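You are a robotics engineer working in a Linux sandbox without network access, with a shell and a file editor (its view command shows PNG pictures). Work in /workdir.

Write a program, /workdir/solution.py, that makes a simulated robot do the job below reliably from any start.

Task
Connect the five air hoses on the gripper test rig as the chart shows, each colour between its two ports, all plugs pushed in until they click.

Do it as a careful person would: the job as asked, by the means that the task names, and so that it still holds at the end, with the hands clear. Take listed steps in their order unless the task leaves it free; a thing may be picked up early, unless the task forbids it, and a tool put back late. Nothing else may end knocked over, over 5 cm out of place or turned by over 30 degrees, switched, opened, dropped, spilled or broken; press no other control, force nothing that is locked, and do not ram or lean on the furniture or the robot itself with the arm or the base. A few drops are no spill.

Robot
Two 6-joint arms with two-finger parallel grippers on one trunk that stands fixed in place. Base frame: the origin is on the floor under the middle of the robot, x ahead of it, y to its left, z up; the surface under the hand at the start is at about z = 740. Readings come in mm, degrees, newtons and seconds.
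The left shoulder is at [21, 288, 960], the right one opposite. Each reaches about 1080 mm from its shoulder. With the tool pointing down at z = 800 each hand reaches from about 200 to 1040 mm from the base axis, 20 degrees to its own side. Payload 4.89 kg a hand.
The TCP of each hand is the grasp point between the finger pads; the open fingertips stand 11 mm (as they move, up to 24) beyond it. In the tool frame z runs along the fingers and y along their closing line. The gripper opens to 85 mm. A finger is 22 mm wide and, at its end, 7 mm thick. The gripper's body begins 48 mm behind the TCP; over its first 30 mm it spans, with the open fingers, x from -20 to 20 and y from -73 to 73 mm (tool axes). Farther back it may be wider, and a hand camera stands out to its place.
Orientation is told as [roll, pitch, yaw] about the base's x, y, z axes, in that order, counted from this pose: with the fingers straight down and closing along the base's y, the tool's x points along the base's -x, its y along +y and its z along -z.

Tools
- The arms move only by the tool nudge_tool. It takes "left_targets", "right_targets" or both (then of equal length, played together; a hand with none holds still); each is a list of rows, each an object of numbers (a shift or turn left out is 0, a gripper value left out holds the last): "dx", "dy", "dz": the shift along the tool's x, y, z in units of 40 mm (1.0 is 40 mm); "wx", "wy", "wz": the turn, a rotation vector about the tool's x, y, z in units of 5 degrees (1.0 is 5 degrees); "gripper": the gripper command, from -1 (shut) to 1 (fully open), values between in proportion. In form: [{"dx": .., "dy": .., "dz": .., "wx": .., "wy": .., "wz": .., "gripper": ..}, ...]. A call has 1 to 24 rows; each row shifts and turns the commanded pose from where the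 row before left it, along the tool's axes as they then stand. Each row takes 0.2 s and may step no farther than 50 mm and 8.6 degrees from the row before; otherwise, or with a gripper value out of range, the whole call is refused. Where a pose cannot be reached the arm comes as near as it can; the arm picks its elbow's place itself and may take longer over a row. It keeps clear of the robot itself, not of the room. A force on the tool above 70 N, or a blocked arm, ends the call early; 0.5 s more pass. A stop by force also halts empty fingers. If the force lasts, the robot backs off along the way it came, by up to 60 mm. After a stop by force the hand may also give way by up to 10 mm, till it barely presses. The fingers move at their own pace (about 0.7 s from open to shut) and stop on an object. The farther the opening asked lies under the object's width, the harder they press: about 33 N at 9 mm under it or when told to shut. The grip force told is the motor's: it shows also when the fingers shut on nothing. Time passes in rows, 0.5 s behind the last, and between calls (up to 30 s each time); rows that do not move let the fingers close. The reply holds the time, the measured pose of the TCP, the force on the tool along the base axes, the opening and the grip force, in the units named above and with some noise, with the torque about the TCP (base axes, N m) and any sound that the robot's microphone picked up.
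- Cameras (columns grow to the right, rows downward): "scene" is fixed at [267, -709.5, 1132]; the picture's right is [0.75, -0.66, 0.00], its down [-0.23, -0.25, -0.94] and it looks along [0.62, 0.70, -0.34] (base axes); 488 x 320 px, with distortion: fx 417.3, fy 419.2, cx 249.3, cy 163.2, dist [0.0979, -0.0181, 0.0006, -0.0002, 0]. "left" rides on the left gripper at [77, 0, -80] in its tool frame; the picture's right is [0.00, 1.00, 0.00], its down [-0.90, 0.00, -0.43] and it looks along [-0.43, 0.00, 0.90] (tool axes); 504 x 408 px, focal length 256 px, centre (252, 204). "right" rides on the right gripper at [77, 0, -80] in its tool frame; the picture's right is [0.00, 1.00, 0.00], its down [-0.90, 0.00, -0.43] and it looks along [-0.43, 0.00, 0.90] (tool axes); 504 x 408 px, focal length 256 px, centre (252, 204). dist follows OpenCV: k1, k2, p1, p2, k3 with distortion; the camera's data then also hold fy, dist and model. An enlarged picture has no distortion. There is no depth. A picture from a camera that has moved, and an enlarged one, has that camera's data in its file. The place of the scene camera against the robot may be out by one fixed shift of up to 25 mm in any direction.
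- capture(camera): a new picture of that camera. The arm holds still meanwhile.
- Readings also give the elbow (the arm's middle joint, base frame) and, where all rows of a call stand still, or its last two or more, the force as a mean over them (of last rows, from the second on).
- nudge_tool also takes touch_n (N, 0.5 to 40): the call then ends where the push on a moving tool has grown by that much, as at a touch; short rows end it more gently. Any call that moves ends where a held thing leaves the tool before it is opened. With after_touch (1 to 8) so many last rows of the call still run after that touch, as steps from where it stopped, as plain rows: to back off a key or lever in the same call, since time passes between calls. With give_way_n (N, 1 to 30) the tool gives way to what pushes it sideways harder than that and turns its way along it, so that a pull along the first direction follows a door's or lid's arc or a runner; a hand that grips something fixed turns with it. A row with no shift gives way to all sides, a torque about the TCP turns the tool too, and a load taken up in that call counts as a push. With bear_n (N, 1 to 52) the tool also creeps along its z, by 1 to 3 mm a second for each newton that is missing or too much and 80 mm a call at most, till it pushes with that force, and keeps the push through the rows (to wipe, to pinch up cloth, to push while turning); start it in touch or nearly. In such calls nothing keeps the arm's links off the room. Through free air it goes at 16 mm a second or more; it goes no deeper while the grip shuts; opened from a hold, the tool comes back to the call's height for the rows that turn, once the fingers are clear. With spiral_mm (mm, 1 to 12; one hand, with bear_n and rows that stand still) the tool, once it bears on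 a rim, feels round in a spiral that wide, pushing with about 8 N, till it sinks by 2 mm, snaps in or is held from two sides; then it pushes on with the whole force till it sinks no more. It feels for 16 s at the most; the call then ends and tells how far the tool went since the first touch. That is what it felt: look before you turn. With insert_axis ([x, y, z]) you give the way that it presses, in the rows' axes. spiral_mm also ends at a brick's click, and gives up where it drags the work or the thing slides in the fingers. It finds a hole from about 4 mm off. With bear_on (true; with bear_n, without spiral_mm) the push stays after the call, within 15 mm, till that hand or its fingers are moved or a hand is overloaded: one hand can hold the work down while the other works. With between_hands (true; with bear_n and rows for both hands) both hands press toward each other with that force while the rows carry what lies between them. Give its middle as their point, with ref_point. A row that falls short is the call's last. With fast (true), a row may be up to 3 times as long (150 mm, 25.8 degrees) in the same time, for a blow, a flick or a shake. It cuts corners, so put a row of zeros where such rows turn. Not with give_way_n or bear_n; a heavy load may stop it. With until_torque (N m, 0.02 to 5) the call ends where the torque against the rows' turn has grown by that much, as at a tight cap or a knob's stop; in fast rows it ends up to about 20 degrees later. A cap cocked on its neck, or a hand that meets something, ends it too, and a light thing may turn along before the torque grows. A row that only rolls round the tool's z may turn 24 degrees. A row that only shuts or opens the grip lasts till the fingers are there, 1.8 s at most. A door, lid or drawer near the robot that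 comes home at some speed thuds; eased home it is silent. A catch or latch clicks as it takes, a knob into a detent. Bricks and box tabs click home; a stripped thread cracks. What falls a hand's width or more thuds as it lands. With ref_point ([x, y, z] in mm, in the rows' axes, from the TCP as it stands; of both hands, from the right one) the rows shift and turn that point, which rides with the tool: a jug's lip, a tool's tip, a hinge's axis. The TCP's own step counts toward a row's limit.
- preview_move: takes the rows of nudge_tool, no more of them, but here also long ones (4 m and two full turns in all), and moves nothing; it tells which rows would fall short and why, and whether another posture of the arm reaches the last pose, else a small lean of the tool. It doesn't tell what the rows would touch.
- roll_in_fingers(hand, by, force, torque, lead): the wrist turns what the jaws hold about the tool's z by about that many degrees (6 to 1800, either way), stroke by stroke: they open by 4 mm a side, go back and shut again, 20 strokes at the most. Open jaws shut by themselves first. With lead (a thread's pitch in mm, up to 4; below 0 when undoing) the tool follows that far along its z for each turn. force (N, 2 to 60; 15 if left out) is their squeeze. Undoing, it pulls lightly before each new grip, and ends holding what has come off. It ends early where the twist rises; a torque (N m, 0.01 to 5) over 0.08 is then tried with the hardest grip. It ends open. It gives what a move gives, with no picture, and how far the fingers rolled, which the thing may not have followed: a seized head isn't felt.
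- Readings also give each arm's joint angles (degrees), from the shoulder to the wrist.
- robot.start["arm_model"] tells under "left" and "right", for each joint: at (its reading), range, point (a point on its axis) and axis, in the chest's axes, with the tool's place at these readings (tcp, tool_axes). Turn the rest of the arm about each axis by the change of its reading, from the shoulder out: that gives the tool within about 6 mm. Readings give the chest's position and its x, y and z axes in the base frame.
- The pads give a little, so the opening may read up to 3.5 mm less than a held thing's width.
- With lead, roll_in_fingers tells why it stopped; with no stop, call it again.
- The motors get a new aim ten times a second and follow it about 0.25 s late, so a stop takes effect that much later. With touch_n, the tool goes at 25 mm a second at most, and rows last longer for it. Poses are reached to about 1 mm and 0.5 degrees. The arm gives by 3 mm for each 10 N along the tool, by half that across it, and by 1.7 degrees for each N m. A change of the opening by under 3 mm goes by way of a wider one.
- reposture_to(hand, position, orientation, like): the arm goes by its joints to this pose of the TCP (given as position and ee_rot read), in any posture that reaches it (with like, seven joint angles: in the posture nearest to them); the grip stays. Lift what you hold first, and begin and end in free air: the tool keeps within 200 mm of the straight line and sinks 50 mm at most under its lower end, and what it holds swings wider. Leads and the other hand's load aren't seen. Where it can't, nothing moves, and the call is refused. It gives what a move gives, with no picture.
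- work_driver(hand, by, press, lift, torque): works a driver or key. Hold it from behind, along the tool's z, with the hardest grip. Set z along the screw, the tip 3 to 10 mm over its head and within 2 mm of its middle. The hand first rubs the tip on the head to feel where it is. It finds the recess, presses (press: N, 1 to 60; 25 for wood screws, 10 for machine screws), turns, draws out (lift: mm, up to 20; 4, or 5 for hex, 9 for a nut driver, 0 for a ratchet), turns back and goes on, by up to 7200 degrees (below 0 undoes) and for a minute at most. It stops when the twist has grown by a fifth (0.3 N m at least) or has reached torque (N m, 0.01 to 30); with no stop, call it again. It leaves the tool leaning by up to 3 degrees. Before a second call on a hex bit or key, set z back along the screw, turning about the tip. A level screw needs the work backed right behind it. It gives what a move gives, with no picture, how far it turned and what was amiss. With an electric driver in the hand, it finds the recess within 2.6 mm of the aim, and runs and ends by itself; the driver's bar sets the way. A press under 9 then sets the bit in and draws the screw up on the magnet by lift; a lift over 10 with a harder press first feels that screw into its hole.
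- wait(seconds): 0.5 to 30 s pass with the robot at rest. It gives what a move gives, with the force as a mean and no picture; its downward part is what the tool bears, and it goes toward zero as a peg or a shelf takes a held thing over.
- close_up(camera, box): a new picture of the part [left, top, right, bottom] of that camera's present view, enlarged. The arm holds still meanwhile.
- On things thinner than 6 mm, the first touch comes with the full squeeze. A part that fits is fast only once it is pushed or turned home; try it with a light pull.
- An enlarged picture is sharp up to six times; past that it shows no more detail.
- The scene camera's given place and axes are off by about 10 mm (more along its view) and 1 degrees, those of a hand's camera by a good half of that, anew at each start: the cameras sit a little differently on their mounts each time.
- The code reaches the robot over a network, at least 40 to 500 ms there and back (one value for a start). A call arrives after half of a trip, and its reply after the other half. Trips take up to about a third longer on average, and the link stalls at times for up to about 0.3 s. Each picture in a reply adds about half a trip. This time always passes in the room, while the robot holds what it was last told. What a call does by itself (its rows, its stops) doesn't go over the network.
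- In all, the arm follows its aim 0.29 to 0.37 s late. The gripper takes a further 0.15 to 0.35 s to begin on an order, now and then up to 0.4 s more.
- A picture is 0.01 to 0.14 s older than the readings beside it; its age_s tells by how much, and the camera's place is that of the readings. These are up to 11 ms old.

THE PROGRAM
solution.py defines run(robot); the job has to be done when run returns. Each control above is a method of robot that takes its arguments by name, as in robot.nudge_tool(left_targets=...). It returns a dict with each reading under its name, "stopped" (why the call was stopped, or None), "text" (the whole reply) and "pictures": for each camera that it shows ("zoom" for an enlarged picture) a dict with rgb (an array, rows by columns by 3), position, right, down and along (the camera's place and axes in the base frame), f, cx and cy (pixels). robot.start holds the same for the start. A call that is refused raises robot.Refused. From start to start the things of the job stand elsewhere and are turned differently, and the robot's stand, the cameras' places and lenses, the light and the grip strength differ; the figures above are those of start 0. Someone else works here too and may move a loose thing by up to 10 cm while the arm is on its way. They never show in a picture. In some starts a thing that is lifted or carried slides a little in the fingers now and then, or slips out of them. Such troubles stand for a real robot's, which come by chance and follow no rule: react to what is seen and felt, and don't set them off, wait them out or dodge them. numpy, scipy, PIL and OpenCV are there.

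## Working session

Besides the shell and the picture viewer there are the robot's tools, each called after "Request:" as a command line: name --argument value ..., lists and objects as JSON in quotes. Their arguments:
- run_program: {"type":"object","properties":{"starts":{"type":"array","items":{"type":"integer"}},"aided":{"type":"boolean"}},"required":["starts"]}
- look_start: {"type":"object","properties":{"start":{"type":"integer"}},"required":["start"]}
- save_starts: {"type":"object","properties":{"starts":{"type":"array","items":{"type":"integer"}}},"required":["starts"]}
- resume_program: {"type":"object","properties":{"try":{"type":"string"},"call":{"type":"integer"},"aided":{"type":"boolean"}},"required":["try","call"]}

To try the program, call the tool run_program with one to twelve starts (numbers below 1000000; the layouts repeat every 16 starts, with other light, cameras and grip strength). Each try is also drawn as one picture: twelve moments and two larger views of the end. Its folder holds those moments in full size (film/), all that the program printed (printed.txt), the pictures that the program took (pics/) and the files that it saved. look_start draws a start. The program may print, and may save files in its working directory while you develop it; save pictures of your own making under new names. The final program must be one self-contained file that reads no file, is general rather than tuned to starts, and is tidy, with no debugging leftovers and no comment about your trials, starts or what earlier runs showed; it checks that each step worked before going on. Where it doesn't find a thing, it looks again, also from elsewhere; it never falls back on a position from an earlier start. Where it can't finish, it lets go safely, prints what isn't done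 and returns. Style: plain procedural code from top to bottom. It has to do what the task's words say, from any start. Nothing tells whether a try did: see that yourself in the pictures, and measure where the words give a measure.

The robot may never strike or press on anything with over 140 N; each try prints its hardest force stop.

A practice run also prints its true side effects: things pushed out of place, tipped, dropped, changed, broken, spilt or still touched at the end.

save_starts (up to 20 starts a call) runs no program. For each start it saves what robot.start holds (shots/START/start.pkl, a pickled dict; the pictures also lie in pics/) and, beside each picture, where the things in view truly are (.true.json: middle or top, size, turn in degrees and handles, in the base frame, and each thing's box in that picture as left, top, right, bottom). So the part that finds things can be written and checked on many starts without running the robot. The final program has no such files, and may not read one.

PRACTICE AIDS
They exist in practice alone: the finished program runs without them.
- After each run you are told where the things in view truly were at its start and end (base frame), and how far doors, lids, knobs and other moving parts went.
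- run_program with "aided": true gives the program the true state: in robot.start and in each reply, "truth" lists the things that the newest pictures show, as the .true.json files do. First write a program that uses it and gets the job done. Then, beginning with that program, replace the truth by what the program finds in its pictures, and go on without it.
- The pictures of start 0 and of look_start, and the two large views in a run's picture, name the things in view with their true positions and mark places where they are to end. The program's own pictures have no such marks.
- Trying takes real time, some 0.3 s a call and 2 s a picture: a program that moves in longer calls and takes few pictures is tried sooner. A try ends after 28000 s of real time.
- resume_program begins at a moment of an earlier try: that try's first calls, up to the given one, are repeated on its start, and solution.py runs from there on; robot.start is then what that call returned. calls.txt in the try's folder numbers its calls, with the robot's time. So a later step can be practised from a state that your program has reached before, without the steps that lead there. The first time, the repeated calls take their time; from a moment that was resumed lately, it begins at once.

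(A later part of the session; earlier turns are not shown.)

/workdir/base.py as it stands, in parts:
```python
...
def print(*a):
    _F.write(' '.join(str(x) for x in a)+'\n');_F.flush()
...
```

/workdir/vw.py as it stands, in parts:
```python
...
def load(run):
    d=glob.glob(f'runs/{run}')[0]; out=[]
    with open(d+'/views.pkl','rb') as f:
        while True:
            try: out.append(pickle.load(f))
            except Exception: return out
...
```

Request:
run_program --starts '[4204,4221,4238,4255]'

```text
start 4204: the program ran to its end; ended at 687 s after 338 calls; force stops 0; side effects: none; picture: runs/029_start4204/film.png
truly, at the start (base frame, mm): blue air hose middle [916.0, 184.0, 743.0]; blue hose plug middle [758.0, 199.0, 748.0], turned 127.0 degrees; blue hose plug middle [1074.0, 187.0, 748.0], turned 136.0 degrees; red air hose middle [806.0, -436.0, 743.0]; red hose plug middle [651.0, -407.0, 748.0], turned 101.0 degrees; red hose plug middle [962.0, -465.0, 748.0], turned 105.0 degrees; black air hose middle [874.0, -354.0, 743.0]; black hose plug middle [716.0, -345.0, 748.0], turned 112.0 degrees; black hose plug middle [1032.0, -362.0, 748.0], turned 104.0 degrees; green air hose middle [807.0, 155.0, 743.0]; green hose plug middle [649.0, 157.0, 748.0], turned 129.0 degrees; green hose plug middle [965.0, 154.0, 748.0], turned 117.0 degrees; yellow air hose middle [753.0, -64.0, 743.0]; yellow hose plug middle [778.0, 93.0, 748.0], turned 5.0 degrees; yellow hose plug middle [729.0, -220.0, 748.0], turned 32.0 degrees; vial case middle [732.0, -485.0, 749.0], turned -4.0 degrees
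truly, at the end (base frame, mm): blue air hose middle [744.0, 19.0, 765.0]; blue hose plug middle [827.0, -17.0, 785.0], turned -89.0 degrees; blue hose plug middle [827.0, 69.0, 785.0], turned -52.0 degrees; red air hose middle [745.0, -13.0, 763.0]; red hose plug middle [827.0, 31.0, 785.0], turned 90.0 degrees; red hose plug middle [827.0, -51.0, 785.0], turned 78.0 degrees; black air hose middle [746.0, -148.0, 765.0]; black hose plug middle [827.0, -85.0, 785.0], turned 63.0 degrees; black hose plug middle [827.0, -205.0, 785.0], turned 6.0 degrees; green air hose middle [748.0, -193.0, 766.0]; green hose plug middle [827.0, -256.0, 785.0], turned -118.0 degrees; green hose plug middle [827.0, -119.0, 785.0], turned 99.0 degrees; yellow air hose middle [750.0, -229.0, 764.0]; yellow hose plug middle [827.0, -153.0, 785.0], turned -87.0 degrees; yellow hose plug middle [827.0, -294.0, 785.0], turned -109.0 degrees; vial case middle [732.0, -485.0, 749.0], turned -4.0 degrees
truly, parts that move: white mailer left front ear turns from 90 (shut) to 0 (open) degrees: -0 at the start, -0 to -0 on the way, -0 at the end; white mailer left inner wall turns from 90 (shut) to 0 (open) degrees: 0 at the start, 0 to 0 on the way, 0 at the end

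start 4221: the program ran to its end; ended at 795 s after 358 calls; force stops 0; side effects: none; picture: runs/029_start4221/film.png
truly, at the start (base frame, mm): blue air hose middle [931.0, 143.0, 743.0]; blue hose plug middle [780.0, 96.0, 748.0], turned -146.0 degrees; blue hose plug middle [1082.0, 191.0, 748.0], turned 172.0 degrees; red air hose middle [931.0, -384.0, 744.0]; red hose plug middle [773.0, -396.0, 748.0], turned 2.0 degrees; red hose plug middle [1089.0, -371.0, 748.0], turned -123.0 degrees; black air hose middle [815.0, -384.0, 743.0]; black hose plug middle [657.0, -383.0, 748.0], turned 93.0 degrees; black hose plug middle [972.0, -376.0, 748.0], turned 6.0 degrees; green air hose middle [852.0, 168.0, 743.0]; green hose plug middle [694.0, 161.0, 748.0], turned 125.0 degrees; green hose plug middle [1010.0, 177.0, 748.0], turned -178.0 degrees; yellow air hose middle [729.0, -125.0, 743.0]; yellow hose plug middle [771.0, 27.0, 748.0], turned -1.0 degrees; yellow hose plug middle [687.0, -278.0, 748.0], turned 25.0 degrees; vial case middle [732.0, -485.0, 749.0], turned -4.0 degrees
truly, at the end (base frame, mm): blue air hose middle [744.0, 21.0, 765.0]; blue hose plug middle [827.0, -17.0, 785.0], turned 89.0 degrees; blue hose plug middle [827.0, 69.0, 785.0], turned 90.0 degrees; red air hose middle [744.0, -10.0, 765.0]; red hose plug middle [827.0, 31.0, 785.0], turned 90.0 degrees; red hose plug middle [827.0, -51.0, 785.0], turned 131.0 degrees; black air hose middle [746.0, -145.0, 767.0]; black hose plug middle [827.0, -85.0, 785.0], turned 90.0 degrees; black hose plug middle [827.0, -205.0, 785.0], turned 175.0 degrees; green air hose middle [747.0, -193.0, 768.0]; green hose plug middle [827.0, -256.0, 785.0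], turned 92.0 degrees; green hose plug middle [827.0, -119.0, 785.0], turned 90.0 degrees; yellow air hose middle [750.0, -229.0, 763.0]; yellow hose plug middle [827.0, -153.0, 785.0], turned -78.0 degrees; yellow hose plug middle [827.0, -294.0, 785.0], turned -108.0 degrees; vial case middle [732.0, -485.0, 749.0], turned -4.0 degrees
truly, parts that move: white mailer left front ear turns from 90 (shut) to 0 (open) degrees: -0 at the start, -0 to -0 on the way, -0 at the end; white mailer left inner wall turns from 90 (shut) to 0 (open) degrees: 0 at the start, 0 to 0 on the way, 0 at the end

start 4238: the program ran to its end; ended at 757 s after 332 calls; force stops 0; side effects: none; picture: runs/029_start4238/film.png
truly, at the start (base frame, mm): blue air hose middle [825.0, 75.0, 743.0]; blue hose plug middle [669.0, 65.0, 748.0], turned 35.0 degrees; blue hose plug middle [983.0, 69.0, 748.0], turned 86.0 degrees; red air hose middle [898.0, -469.0, 743.0]; red hose plug middle [740.0, -458.0, 748.0], turned 125.0 degrees; red hose plug middle [1054.0, -492.0, 748.0], turned 107.0 degrees; black air hose middle [810.0, -435.0, 743.0]; black hose plug middle [652.0, -445.0, 748.0], turned 135.0 degrees; black hose plug middle [968.0, -426.0, 748.0], turned 114.0 degrees; green air hose middle [915.0, 95.0, 744.0]; green hose plug middle [771.0, 33.0, 748.0], turned 32.0 degrees; green hose plug middle [1069.0, 125.0, 748.0], turned 108.0 degrees; yellow air hose middle [682.0, -206.0, 743.0]; yellow hose plug middle [683.0, -48.0, 748.0], turned 13.0 degrees; yellow hose plug middle [680.0, -365.0, 748.0], turned 40.0 degrees; vial case middle [732.0, -535.0, 749.0], turned -4.0 degrees
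truly, at the end (base frame, mm): blue air hose middle [744.0, -32.0, 766.0]; blue hose plug middle [827.0, -67.0, 785.0], turned 61.0 degrees; blue hose plug middle [827.0, 19.0, 785.0], turned 90.0 degrees; red air hose middle [745.0, -65.0, 763.0]; red hose plug middle [827.0, -19.0, 785.0], turned 89.0 degrees; red hose plug middle [827.0, -101.0, 785.0], turned 104.0 degrees; black air hose middle [745.0, -198.0, 767.0]; black hose plug middle [827.0, -135.0, 785.0], turned -88.0 degrees; black hose plug middle [827.0, -255.0, 785.0], turned -95.0 degrees; green air hose middle [747.0, -243.0, 770.0]; green hose plug middle [827.0, -306.0, 785.0], turned -165.0 degrees; green hose plug middle [827.0, -169.0, 785.0], turned 155.0 degrees; yellow air hose middle [748.0, -278.0, 769.0]; yellow hose plug middle [827.0, -203.0, 785.0], turned -94.0 degrees; yellow hose plug middle [827.0, -344.0, 785.0], turned -93.0 degrees; vial case middle [732.0, -535.0, 749.0], turned -4.0 degrees
truly, parts that move: white mailer left inner wall turns from 90 (shut) to 0 (open) degrees: 0 at the start, 0 to 0 on the way, 0 at the end; white mailer left front ear turns from 90 (shut) to 0 (open) degrees: -0 at the start, -0 to -0 on the way, -0 at the end

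start 4255: the program ran to its end; ended at 686 s after 329 calls; force stops 0; side effects: none; picture: runs/029_start4255/film.png
truly, at the start (base frame, mm): blue air hose middle [809.0, 154.0, 743.0]; blue hose plug middle [653.0, 121.0, 748.0], turned 144.0 degrees; blue hose plug middle [964.0, 186.0, 748.0], turned 120.0 degrees; red air hose middle [805.0, -390.0, 743.0]; red hose plug middle [647.0, -398.0, 748.0], turned 114.0 degrees; red hose plug middle [964.0, -383.0, 748.0], turned 118.0 degrees; black air hose middle [917.0, -316.0, 743.0]; black hose plug middle [761.0, -291.0, 748.0], turned 106.0 degrees; black hose plug middle [1074.0, -341.0, 748.0], turned 98.0 degrees; green air hose middle [913.0, 207.0, 743.0]; green hose plug middle [755.0, 215.0, 748.0], turned 113.0 degrees; green hose plug middle [1072.0, 200.0, 748.0], turned 104.0 degrees; yellow air hose middle [687.0, -73.0, 743.0]; yellow hose plug middle [715.0, 83.0, 748.0], turned 4.0 degrees; yellow hose plug middle [658.0, -229.0, 748.0], turned 30.0 degrees; vial case middle [732.0, -436.0, 749.0], turned -4.0 degrees
truly, at the end (base frame, mm): blue air hose middle [744.0, 69.0, 766.0]; blue hose plug middle [828.0, 33.0, 785.0], turned 81.0 degrees; blue hose plug middle [828.0, 119.0, 785.0], turned 90.0 degrees; red air hose middle [745.0, 34.0, 763.0]; red hose plug middle [827.0, 81.0, 785.0], turned -101.0 degrees; red hose plug middle [827.0, -1.0, 785.0], turned -95.0 degrees; black air hose middle [746.0, -98.0, 767.0]; black hose plug middle [827.0, -35.0, 785.0], turned 46.0 degrees; black hose plug middle [827.0, -155.0, 785.0], turned -150.0 degrees; green air hose middle [747.0, -144.0, 768.0]; green hose plug middle [827.0, -206.0, 785.0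], turned -120.0 degrees; green hose plug middle [827.0, -70.0, 785.0], turned -117.0 degrees; yellow air hose middle [748.0, -179.0, 767.0]; yellow hose plug middle [827.0, -103.0, 785.0], turned -46.0 degrees; yellow hose plug middle [827.0, -244.0, 785.0], turned 153.0 degrees; vial case middle [732.0, -436.0, 749.0], turned -4.0 degrees
truly, parts that move: white mailer left front ear turns from 90 (shut) to 0 (open) degrees: -0 at the start, -0 to -0 on the way, -0 at the end; white mailer left inner wall turns from 90 (shut) to 0 (open) degrees: 0 at the start, 0 to 0 on the way, 0 at the end
```

```bash
cd /workdir && cmp solution.py final_028.py && ls runs/028_start4017/pics | sed -n '25,32p'; python - <<'E'
import glob,json
for d in sorted(glob.glob('runs/02[89]*')):
    s=''
    for f in sorted(glob.glob(d+'/pics/*zoom*.json')):
        j=json.load(open(f)); k=j['f']/255.5
        s+={1.33:'s',1.5:'a',1.71:'b',3.0:'H'}.get(round(k,2),'z')
    print(d[9:],s.replace('ss',' ').replace('ab','p'))
E
```

```text
038_right.json
038_right.png
042_right.json
042_right.png
045_right.json
045_right.png
049_zoom.json
049_zoom.png
start4000  pH pH p pH pH pH pH pH pH pH pH zzzzzzzzzz
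start4017  pH pH pH p pH pH pH pH pH pH pH pH zzzzzzzzzz
start4034  pH pH p pH pH pH pH pH pH pH pH zzzzzzzzzz
start4051  pH pH p pH pH pH pH pH pH pH pH pH zzzzzzzzzz
start4068  pH pH p pH pH pH pH pH pH pH pH zzzzzzzzzz
start4085  zpH pH zpH pH zpH pH zzpH pH p pH pH zzzzzzzzzz
start4102  pH pH p pH pH pH pH pH pH pH pH zzzzzzzzzz
start4119  pH pH p pH pH zzpH pH zzpH pH pH pH zzzzzzzzzz
start4136  pH pH p pH pH pH pH pH pH pH pH zzzzzzzzzz
start4153  pH pH p pH pH pH pH pH pH pH pH zzzzzzzzzz
start4170  pH pH p pH pH pH pH pH pH pH pH pH zzzzzzzzzz
start4187  pH pH p pH pH pH pH pH pH pH pH zzzzzzzzzz
start4204  pH pH p pH pH pH pH pH pH pH pH zzzzzzzzzz
start4221  pH pH p pH pH zzpH p pH zzpH pH pH pH zzzzzzzzzz
start4238  pH pH zp pH pH pH pH pH pH pH pH zzzzzzzzzz
start4255  pH pH p pH pH pH pH pH pH pH pH zzzzzzzzzz
```

```bash
cd /workdir && python - <<'E'
import glob,json,cv2,numpy as np,os
rows=[]
def zs(s): return [(f,round(json.load(open(f))['f']/255.5,2)) for f in sorted(glob.glob(f'runs/02[89]_start{s}/pics/*zoom*.json'))]
for s in (4017,4051,4170):
    H=[f for f,k in zs(s) if k==3.0]
    rows.append(np.hstack([cv2.resize(cv2.imread(f[:-4]+'png')[130:,180:400],(136,172),interpolation=cv2.INTER_AREA) for f in H[:11]]))
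    print(s,[(os.path.basename(f)[:3],round(json.load(open(f))['position'][1])) for f in H])
Z=zs(4221); i=[n for n in range(len(Z)-1) if Z[n][1]==1.71 and Z[n+1][1]!=3.0][1]
rows.append(cv2.resize(np.hstack([cv2.imread(Z[n][0][:-4]+'png') for n in (i-2,i-3,i,i+2,i+1)]),(1496,242),interpolation=cv2.INTER_AREA))
cv2.imwrite('v/m.png',np.vstack(rows))
E
```

```text
4017 [('073', -295), ('099', -294), ('127', -153), ('180', -257), ('209', -122), ('245', 29), ('268', -52), ('302', -86), ('329', -206), ('362', -19), ('391', 69)]
4051 [('075', -343), ('108', -202), ('165', -304), ('192', -168), ('229', -18), ('256', -102), ('281', -99), ('314', -134), ('337', -256), ('369', -67), ('394', 19)]
4170 [('071', -343), ('100', -202), ('155', -307), ('179', -168), ('213', -18), ('240', -101), ('273', -136), ('299', -256), ('320', -253), ('350', -66), ('376', 20)]
```

View /workdir/v/m.png

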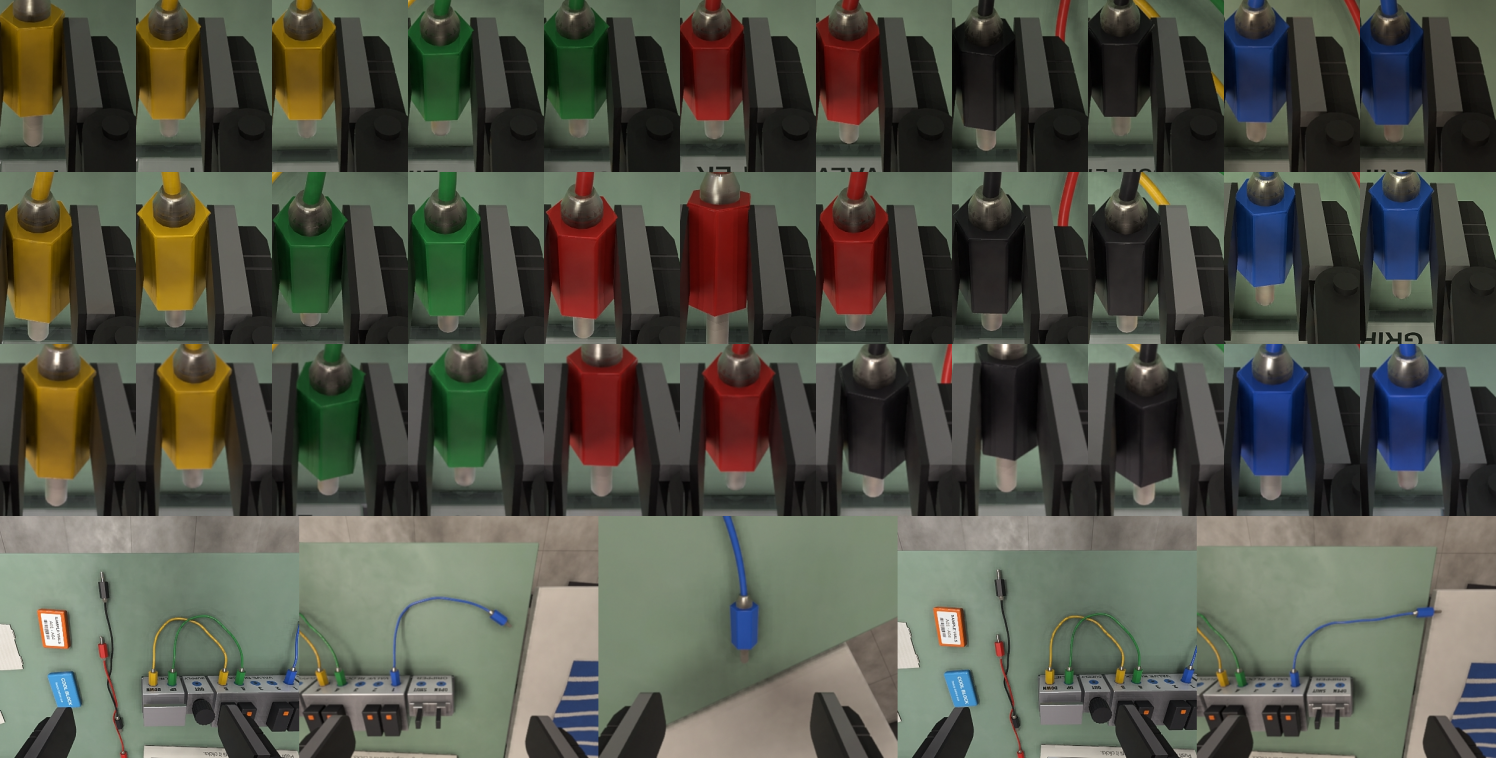

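```bash
cd /workdir && python - <<'E'
import glob,json,os
Z=[(f,round(json.load(open(f))['f']/255.5,2)) for f in sorted(glob.glob('runs/029_start4221/pics/*zoom*.json'))]
i=[n for n in range(len(Z)-1) if Z[n][1]==1.71 and Z[n+1][1]!=3.0][1]
L=open('runs/029_start4221/calls.txt').read().split('\n'); C=[k for k,l in enumerate(L) if 'close_up' in l]
print('\n'.join(L[C[i]:C[i+1]+1]))
E
cat > solution.py <<'E'
def run(robot):
    s=robot.start
    print(s.get('stopped'),'|',s.get('heard'),s['left_opening'],s['left_position'],s['left_ee_rot'])
E
```

```text
198 434.0 s close_up
199 436.2 s nudge_tool
200 437.3 s nudge_tool
201 438.4 s nudge_tool
202 439.6 s nudge_tool
203 442.4 s nudge_tool
204 444.5 s nudge_tool
205 446.2 s nudge_tool
206 448.1 s nudge_tool
207 449.9 s nudge_tool
208 452.6 s nudge_tool
209 456.1 s nudge_tool
210 456.3 s close_up
```

Request:
resume_program --try "029_start4221" --call 205

```text
start 4221: the program ran to its end; ended at 446 s after 0 calls; force stops 0; side effects: none; picture: runs/030_start4221/film.png
truly, at the start (base frame, mm): blue air hose middle [931.0, 143.0, 743.0]; blue hose plug middle [780.0, 96.0, 748.0], turned -146.0 degrees; blue hose plug middle [1082.0, 191.0, 748.0], turned 172.0 degrees; red air hose middle [931.0, -384.0, 744.0]; red hose plug middle [773.0, -396.0, 748.0], turned 2.0 degrees; red hose plug middle [1089.0, -371.0, 748.0], turned -123.0 degrees; black air hose middle [815.0, -384.0, 743.0]; black hose plug middle [657.0, -383.0, 748.0], turned 93.0 degrees; black hose plug middle [972.0, -376.0, 748.0], turned 6.0 degrees; green air hose middle [852.0, 168.0, 743.0]; green hose plug middle [694.0, 161.0, 748.0], turned 125.0 degrees; green hose plug middle [1010.0, 177.0, 748.0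], turned -178.0 degrees; yellow air hose middle [729.0, -125.0, 743.0]; yellow hose plug middle [771.0, 27.0, 748.0], turned -1.0 degrees; yellow hose plug middle [687.0, -278.0, 748.0], turned 25.0 degrees; vial case middle [732.0, -485.0, 749.0], turned -4.0 degrees
truly, at the end (base frame, mm): blue air hose middle [736.0, 76.0, 754.0]; blue hose plug middle [827.0, -17.0, 785.0], turned 88.0 degrees; blue hose plug middle [706.0, 227.0, 748.0], turned -176.0 degrees; red air hose middle [931.0, -384.0, 744.0]; red hose plug middle [773.0, -396.0, 748.0], turned 2.0 degrees; red hose plug middle [1089.0, -371.0, 748.0], turned -123.0 degrees; black air hose middle [815.0, -384.0, 743.0]; black hose plug middle [657.0, -383.0, 748.0], turned 93.0 degrees; black hose plug middle [972.0, -376.0, 748.0], turned 6.0 degrees; green air hose middle [747.0, -193.0, 768.0]; green hose plug middle [827.0, -256.0, 785.0], turned 92.0 degrees; green hose plug middle [827.0, -119.0, 785.0], turned 90.0 degrees; yellow air hose middle [750.0, -229.0, 763.0]; yellow hose plug middle [827.0, -153.0, 785.0], turned -78.0 degrees; yellow hose plug middle [827.0, -294.0, 785.0], turned -108.0 degrees; white mailer left front ear middle [690.0, -676.0, 741.0], turned to -0.0 degrees (shut 90.0, open 0.0)
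truly, parts that move: white mailer left front ear turns from 90 (shut) to 0 (open) degrees: -0 at the start, -0 to -0 on the way, -0 at the end
None | thud 4.8 [717.3, 169.7, 840.1] [-0.3, -10.0, 57.0]
```

```bash
cd /workdir && cp final_028.py solution.py && cmp solution.py runs/029_start4221/solution.py && echo restored; grep -n "STOP" base.py src/x_*.py runs/00*/solution.py | cut -c1-220 | head -3
```

```text
restored
base.py:26:        if r['stopped']: print('STOP',r['stopped']); break
runs/003_start0/solution.py:26:        if r['stopped']: print('STOP',r['stopped']); break
runs/004_start0/solution.py:26:        if r['stopped']: print('STOP',r['stopped']); break
```

```bash
cd /workdir && python - <<'E'
import glob,json
for d in sorted(glob.glob('runs/02[89]*')):
    Z=[round(json.load(open(f))['f']/255.5,2) for f in sorted(glob.glob(d+'/pics/*zoom*.json'))]
    L=open(d+'/calls.txt').read().strip().split('\n'); C=[k for k,l in enumerate(L) if 'close_up' in l]
    for i in [n for n in range(len(Z)-1) if Z[n]==1.71 and Z[n+1]!=3.0]:
        seg=L[C[i]:C[i+1]]; w=[k for k,l in enumerate(seg) if 'wait' in l]
        t=[float(l.split()[1]) for l in seg[w[0] if w else 0:]]
        print(d[14:],'hung' if w else 'NO HANG',[round(b-a) for a,b in zip(t,t[1:])])
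E
cmp solution.py runs/028_start4000/solution.py && echo same as tested
```

```text
4000 hung [3, 5, 2, 4, 2, 2, 4, 3]
4017 hung [3, 5, 1, 4, 2, 2, 4, 3]
4034 hung [4, 6, 2, 4, 2, 3, 4, 4]
4051 hung [3, 5, 1, 4, 2, 2, 4, 3]
4068 hung [4, 6, 2, 4, 2, 3, 4, 3]
4085 hung [3, 5, 2, 4, 2, 3, 4, 4]
4102 hung [3, 5, 2, 4, 2, 2, 4, 3]
4119 hung [3, 5, 1, 4, 2, 2, 4, 3]
4136 hung [3, 5, 1, 4, 2, 2, 4, 3]
4153 hung [4, 5, 2, 4, 2, 3, 4, 3]
4170 hung [3, 5, 1, 4, 2, 2, 4, 3]
4187 hung [3, 5, 2, 4, 2, 2, 4, 3]
4204 hung [3, 5, 1, 4, 2, 2, 4, 2]
4221 hung [3, 5, 2, 4, 2, 2, 4, 3]
4221 NO HANG [2, 1, 1, 1, 3, 2, 2, 2, 2, 3, 4]
4238 hung [4, 5, 2, 4, 2, 2, 4, 2]
4255 hung [3, 5, 1, 4, 2, 2, 4, 4]
same as tested
```

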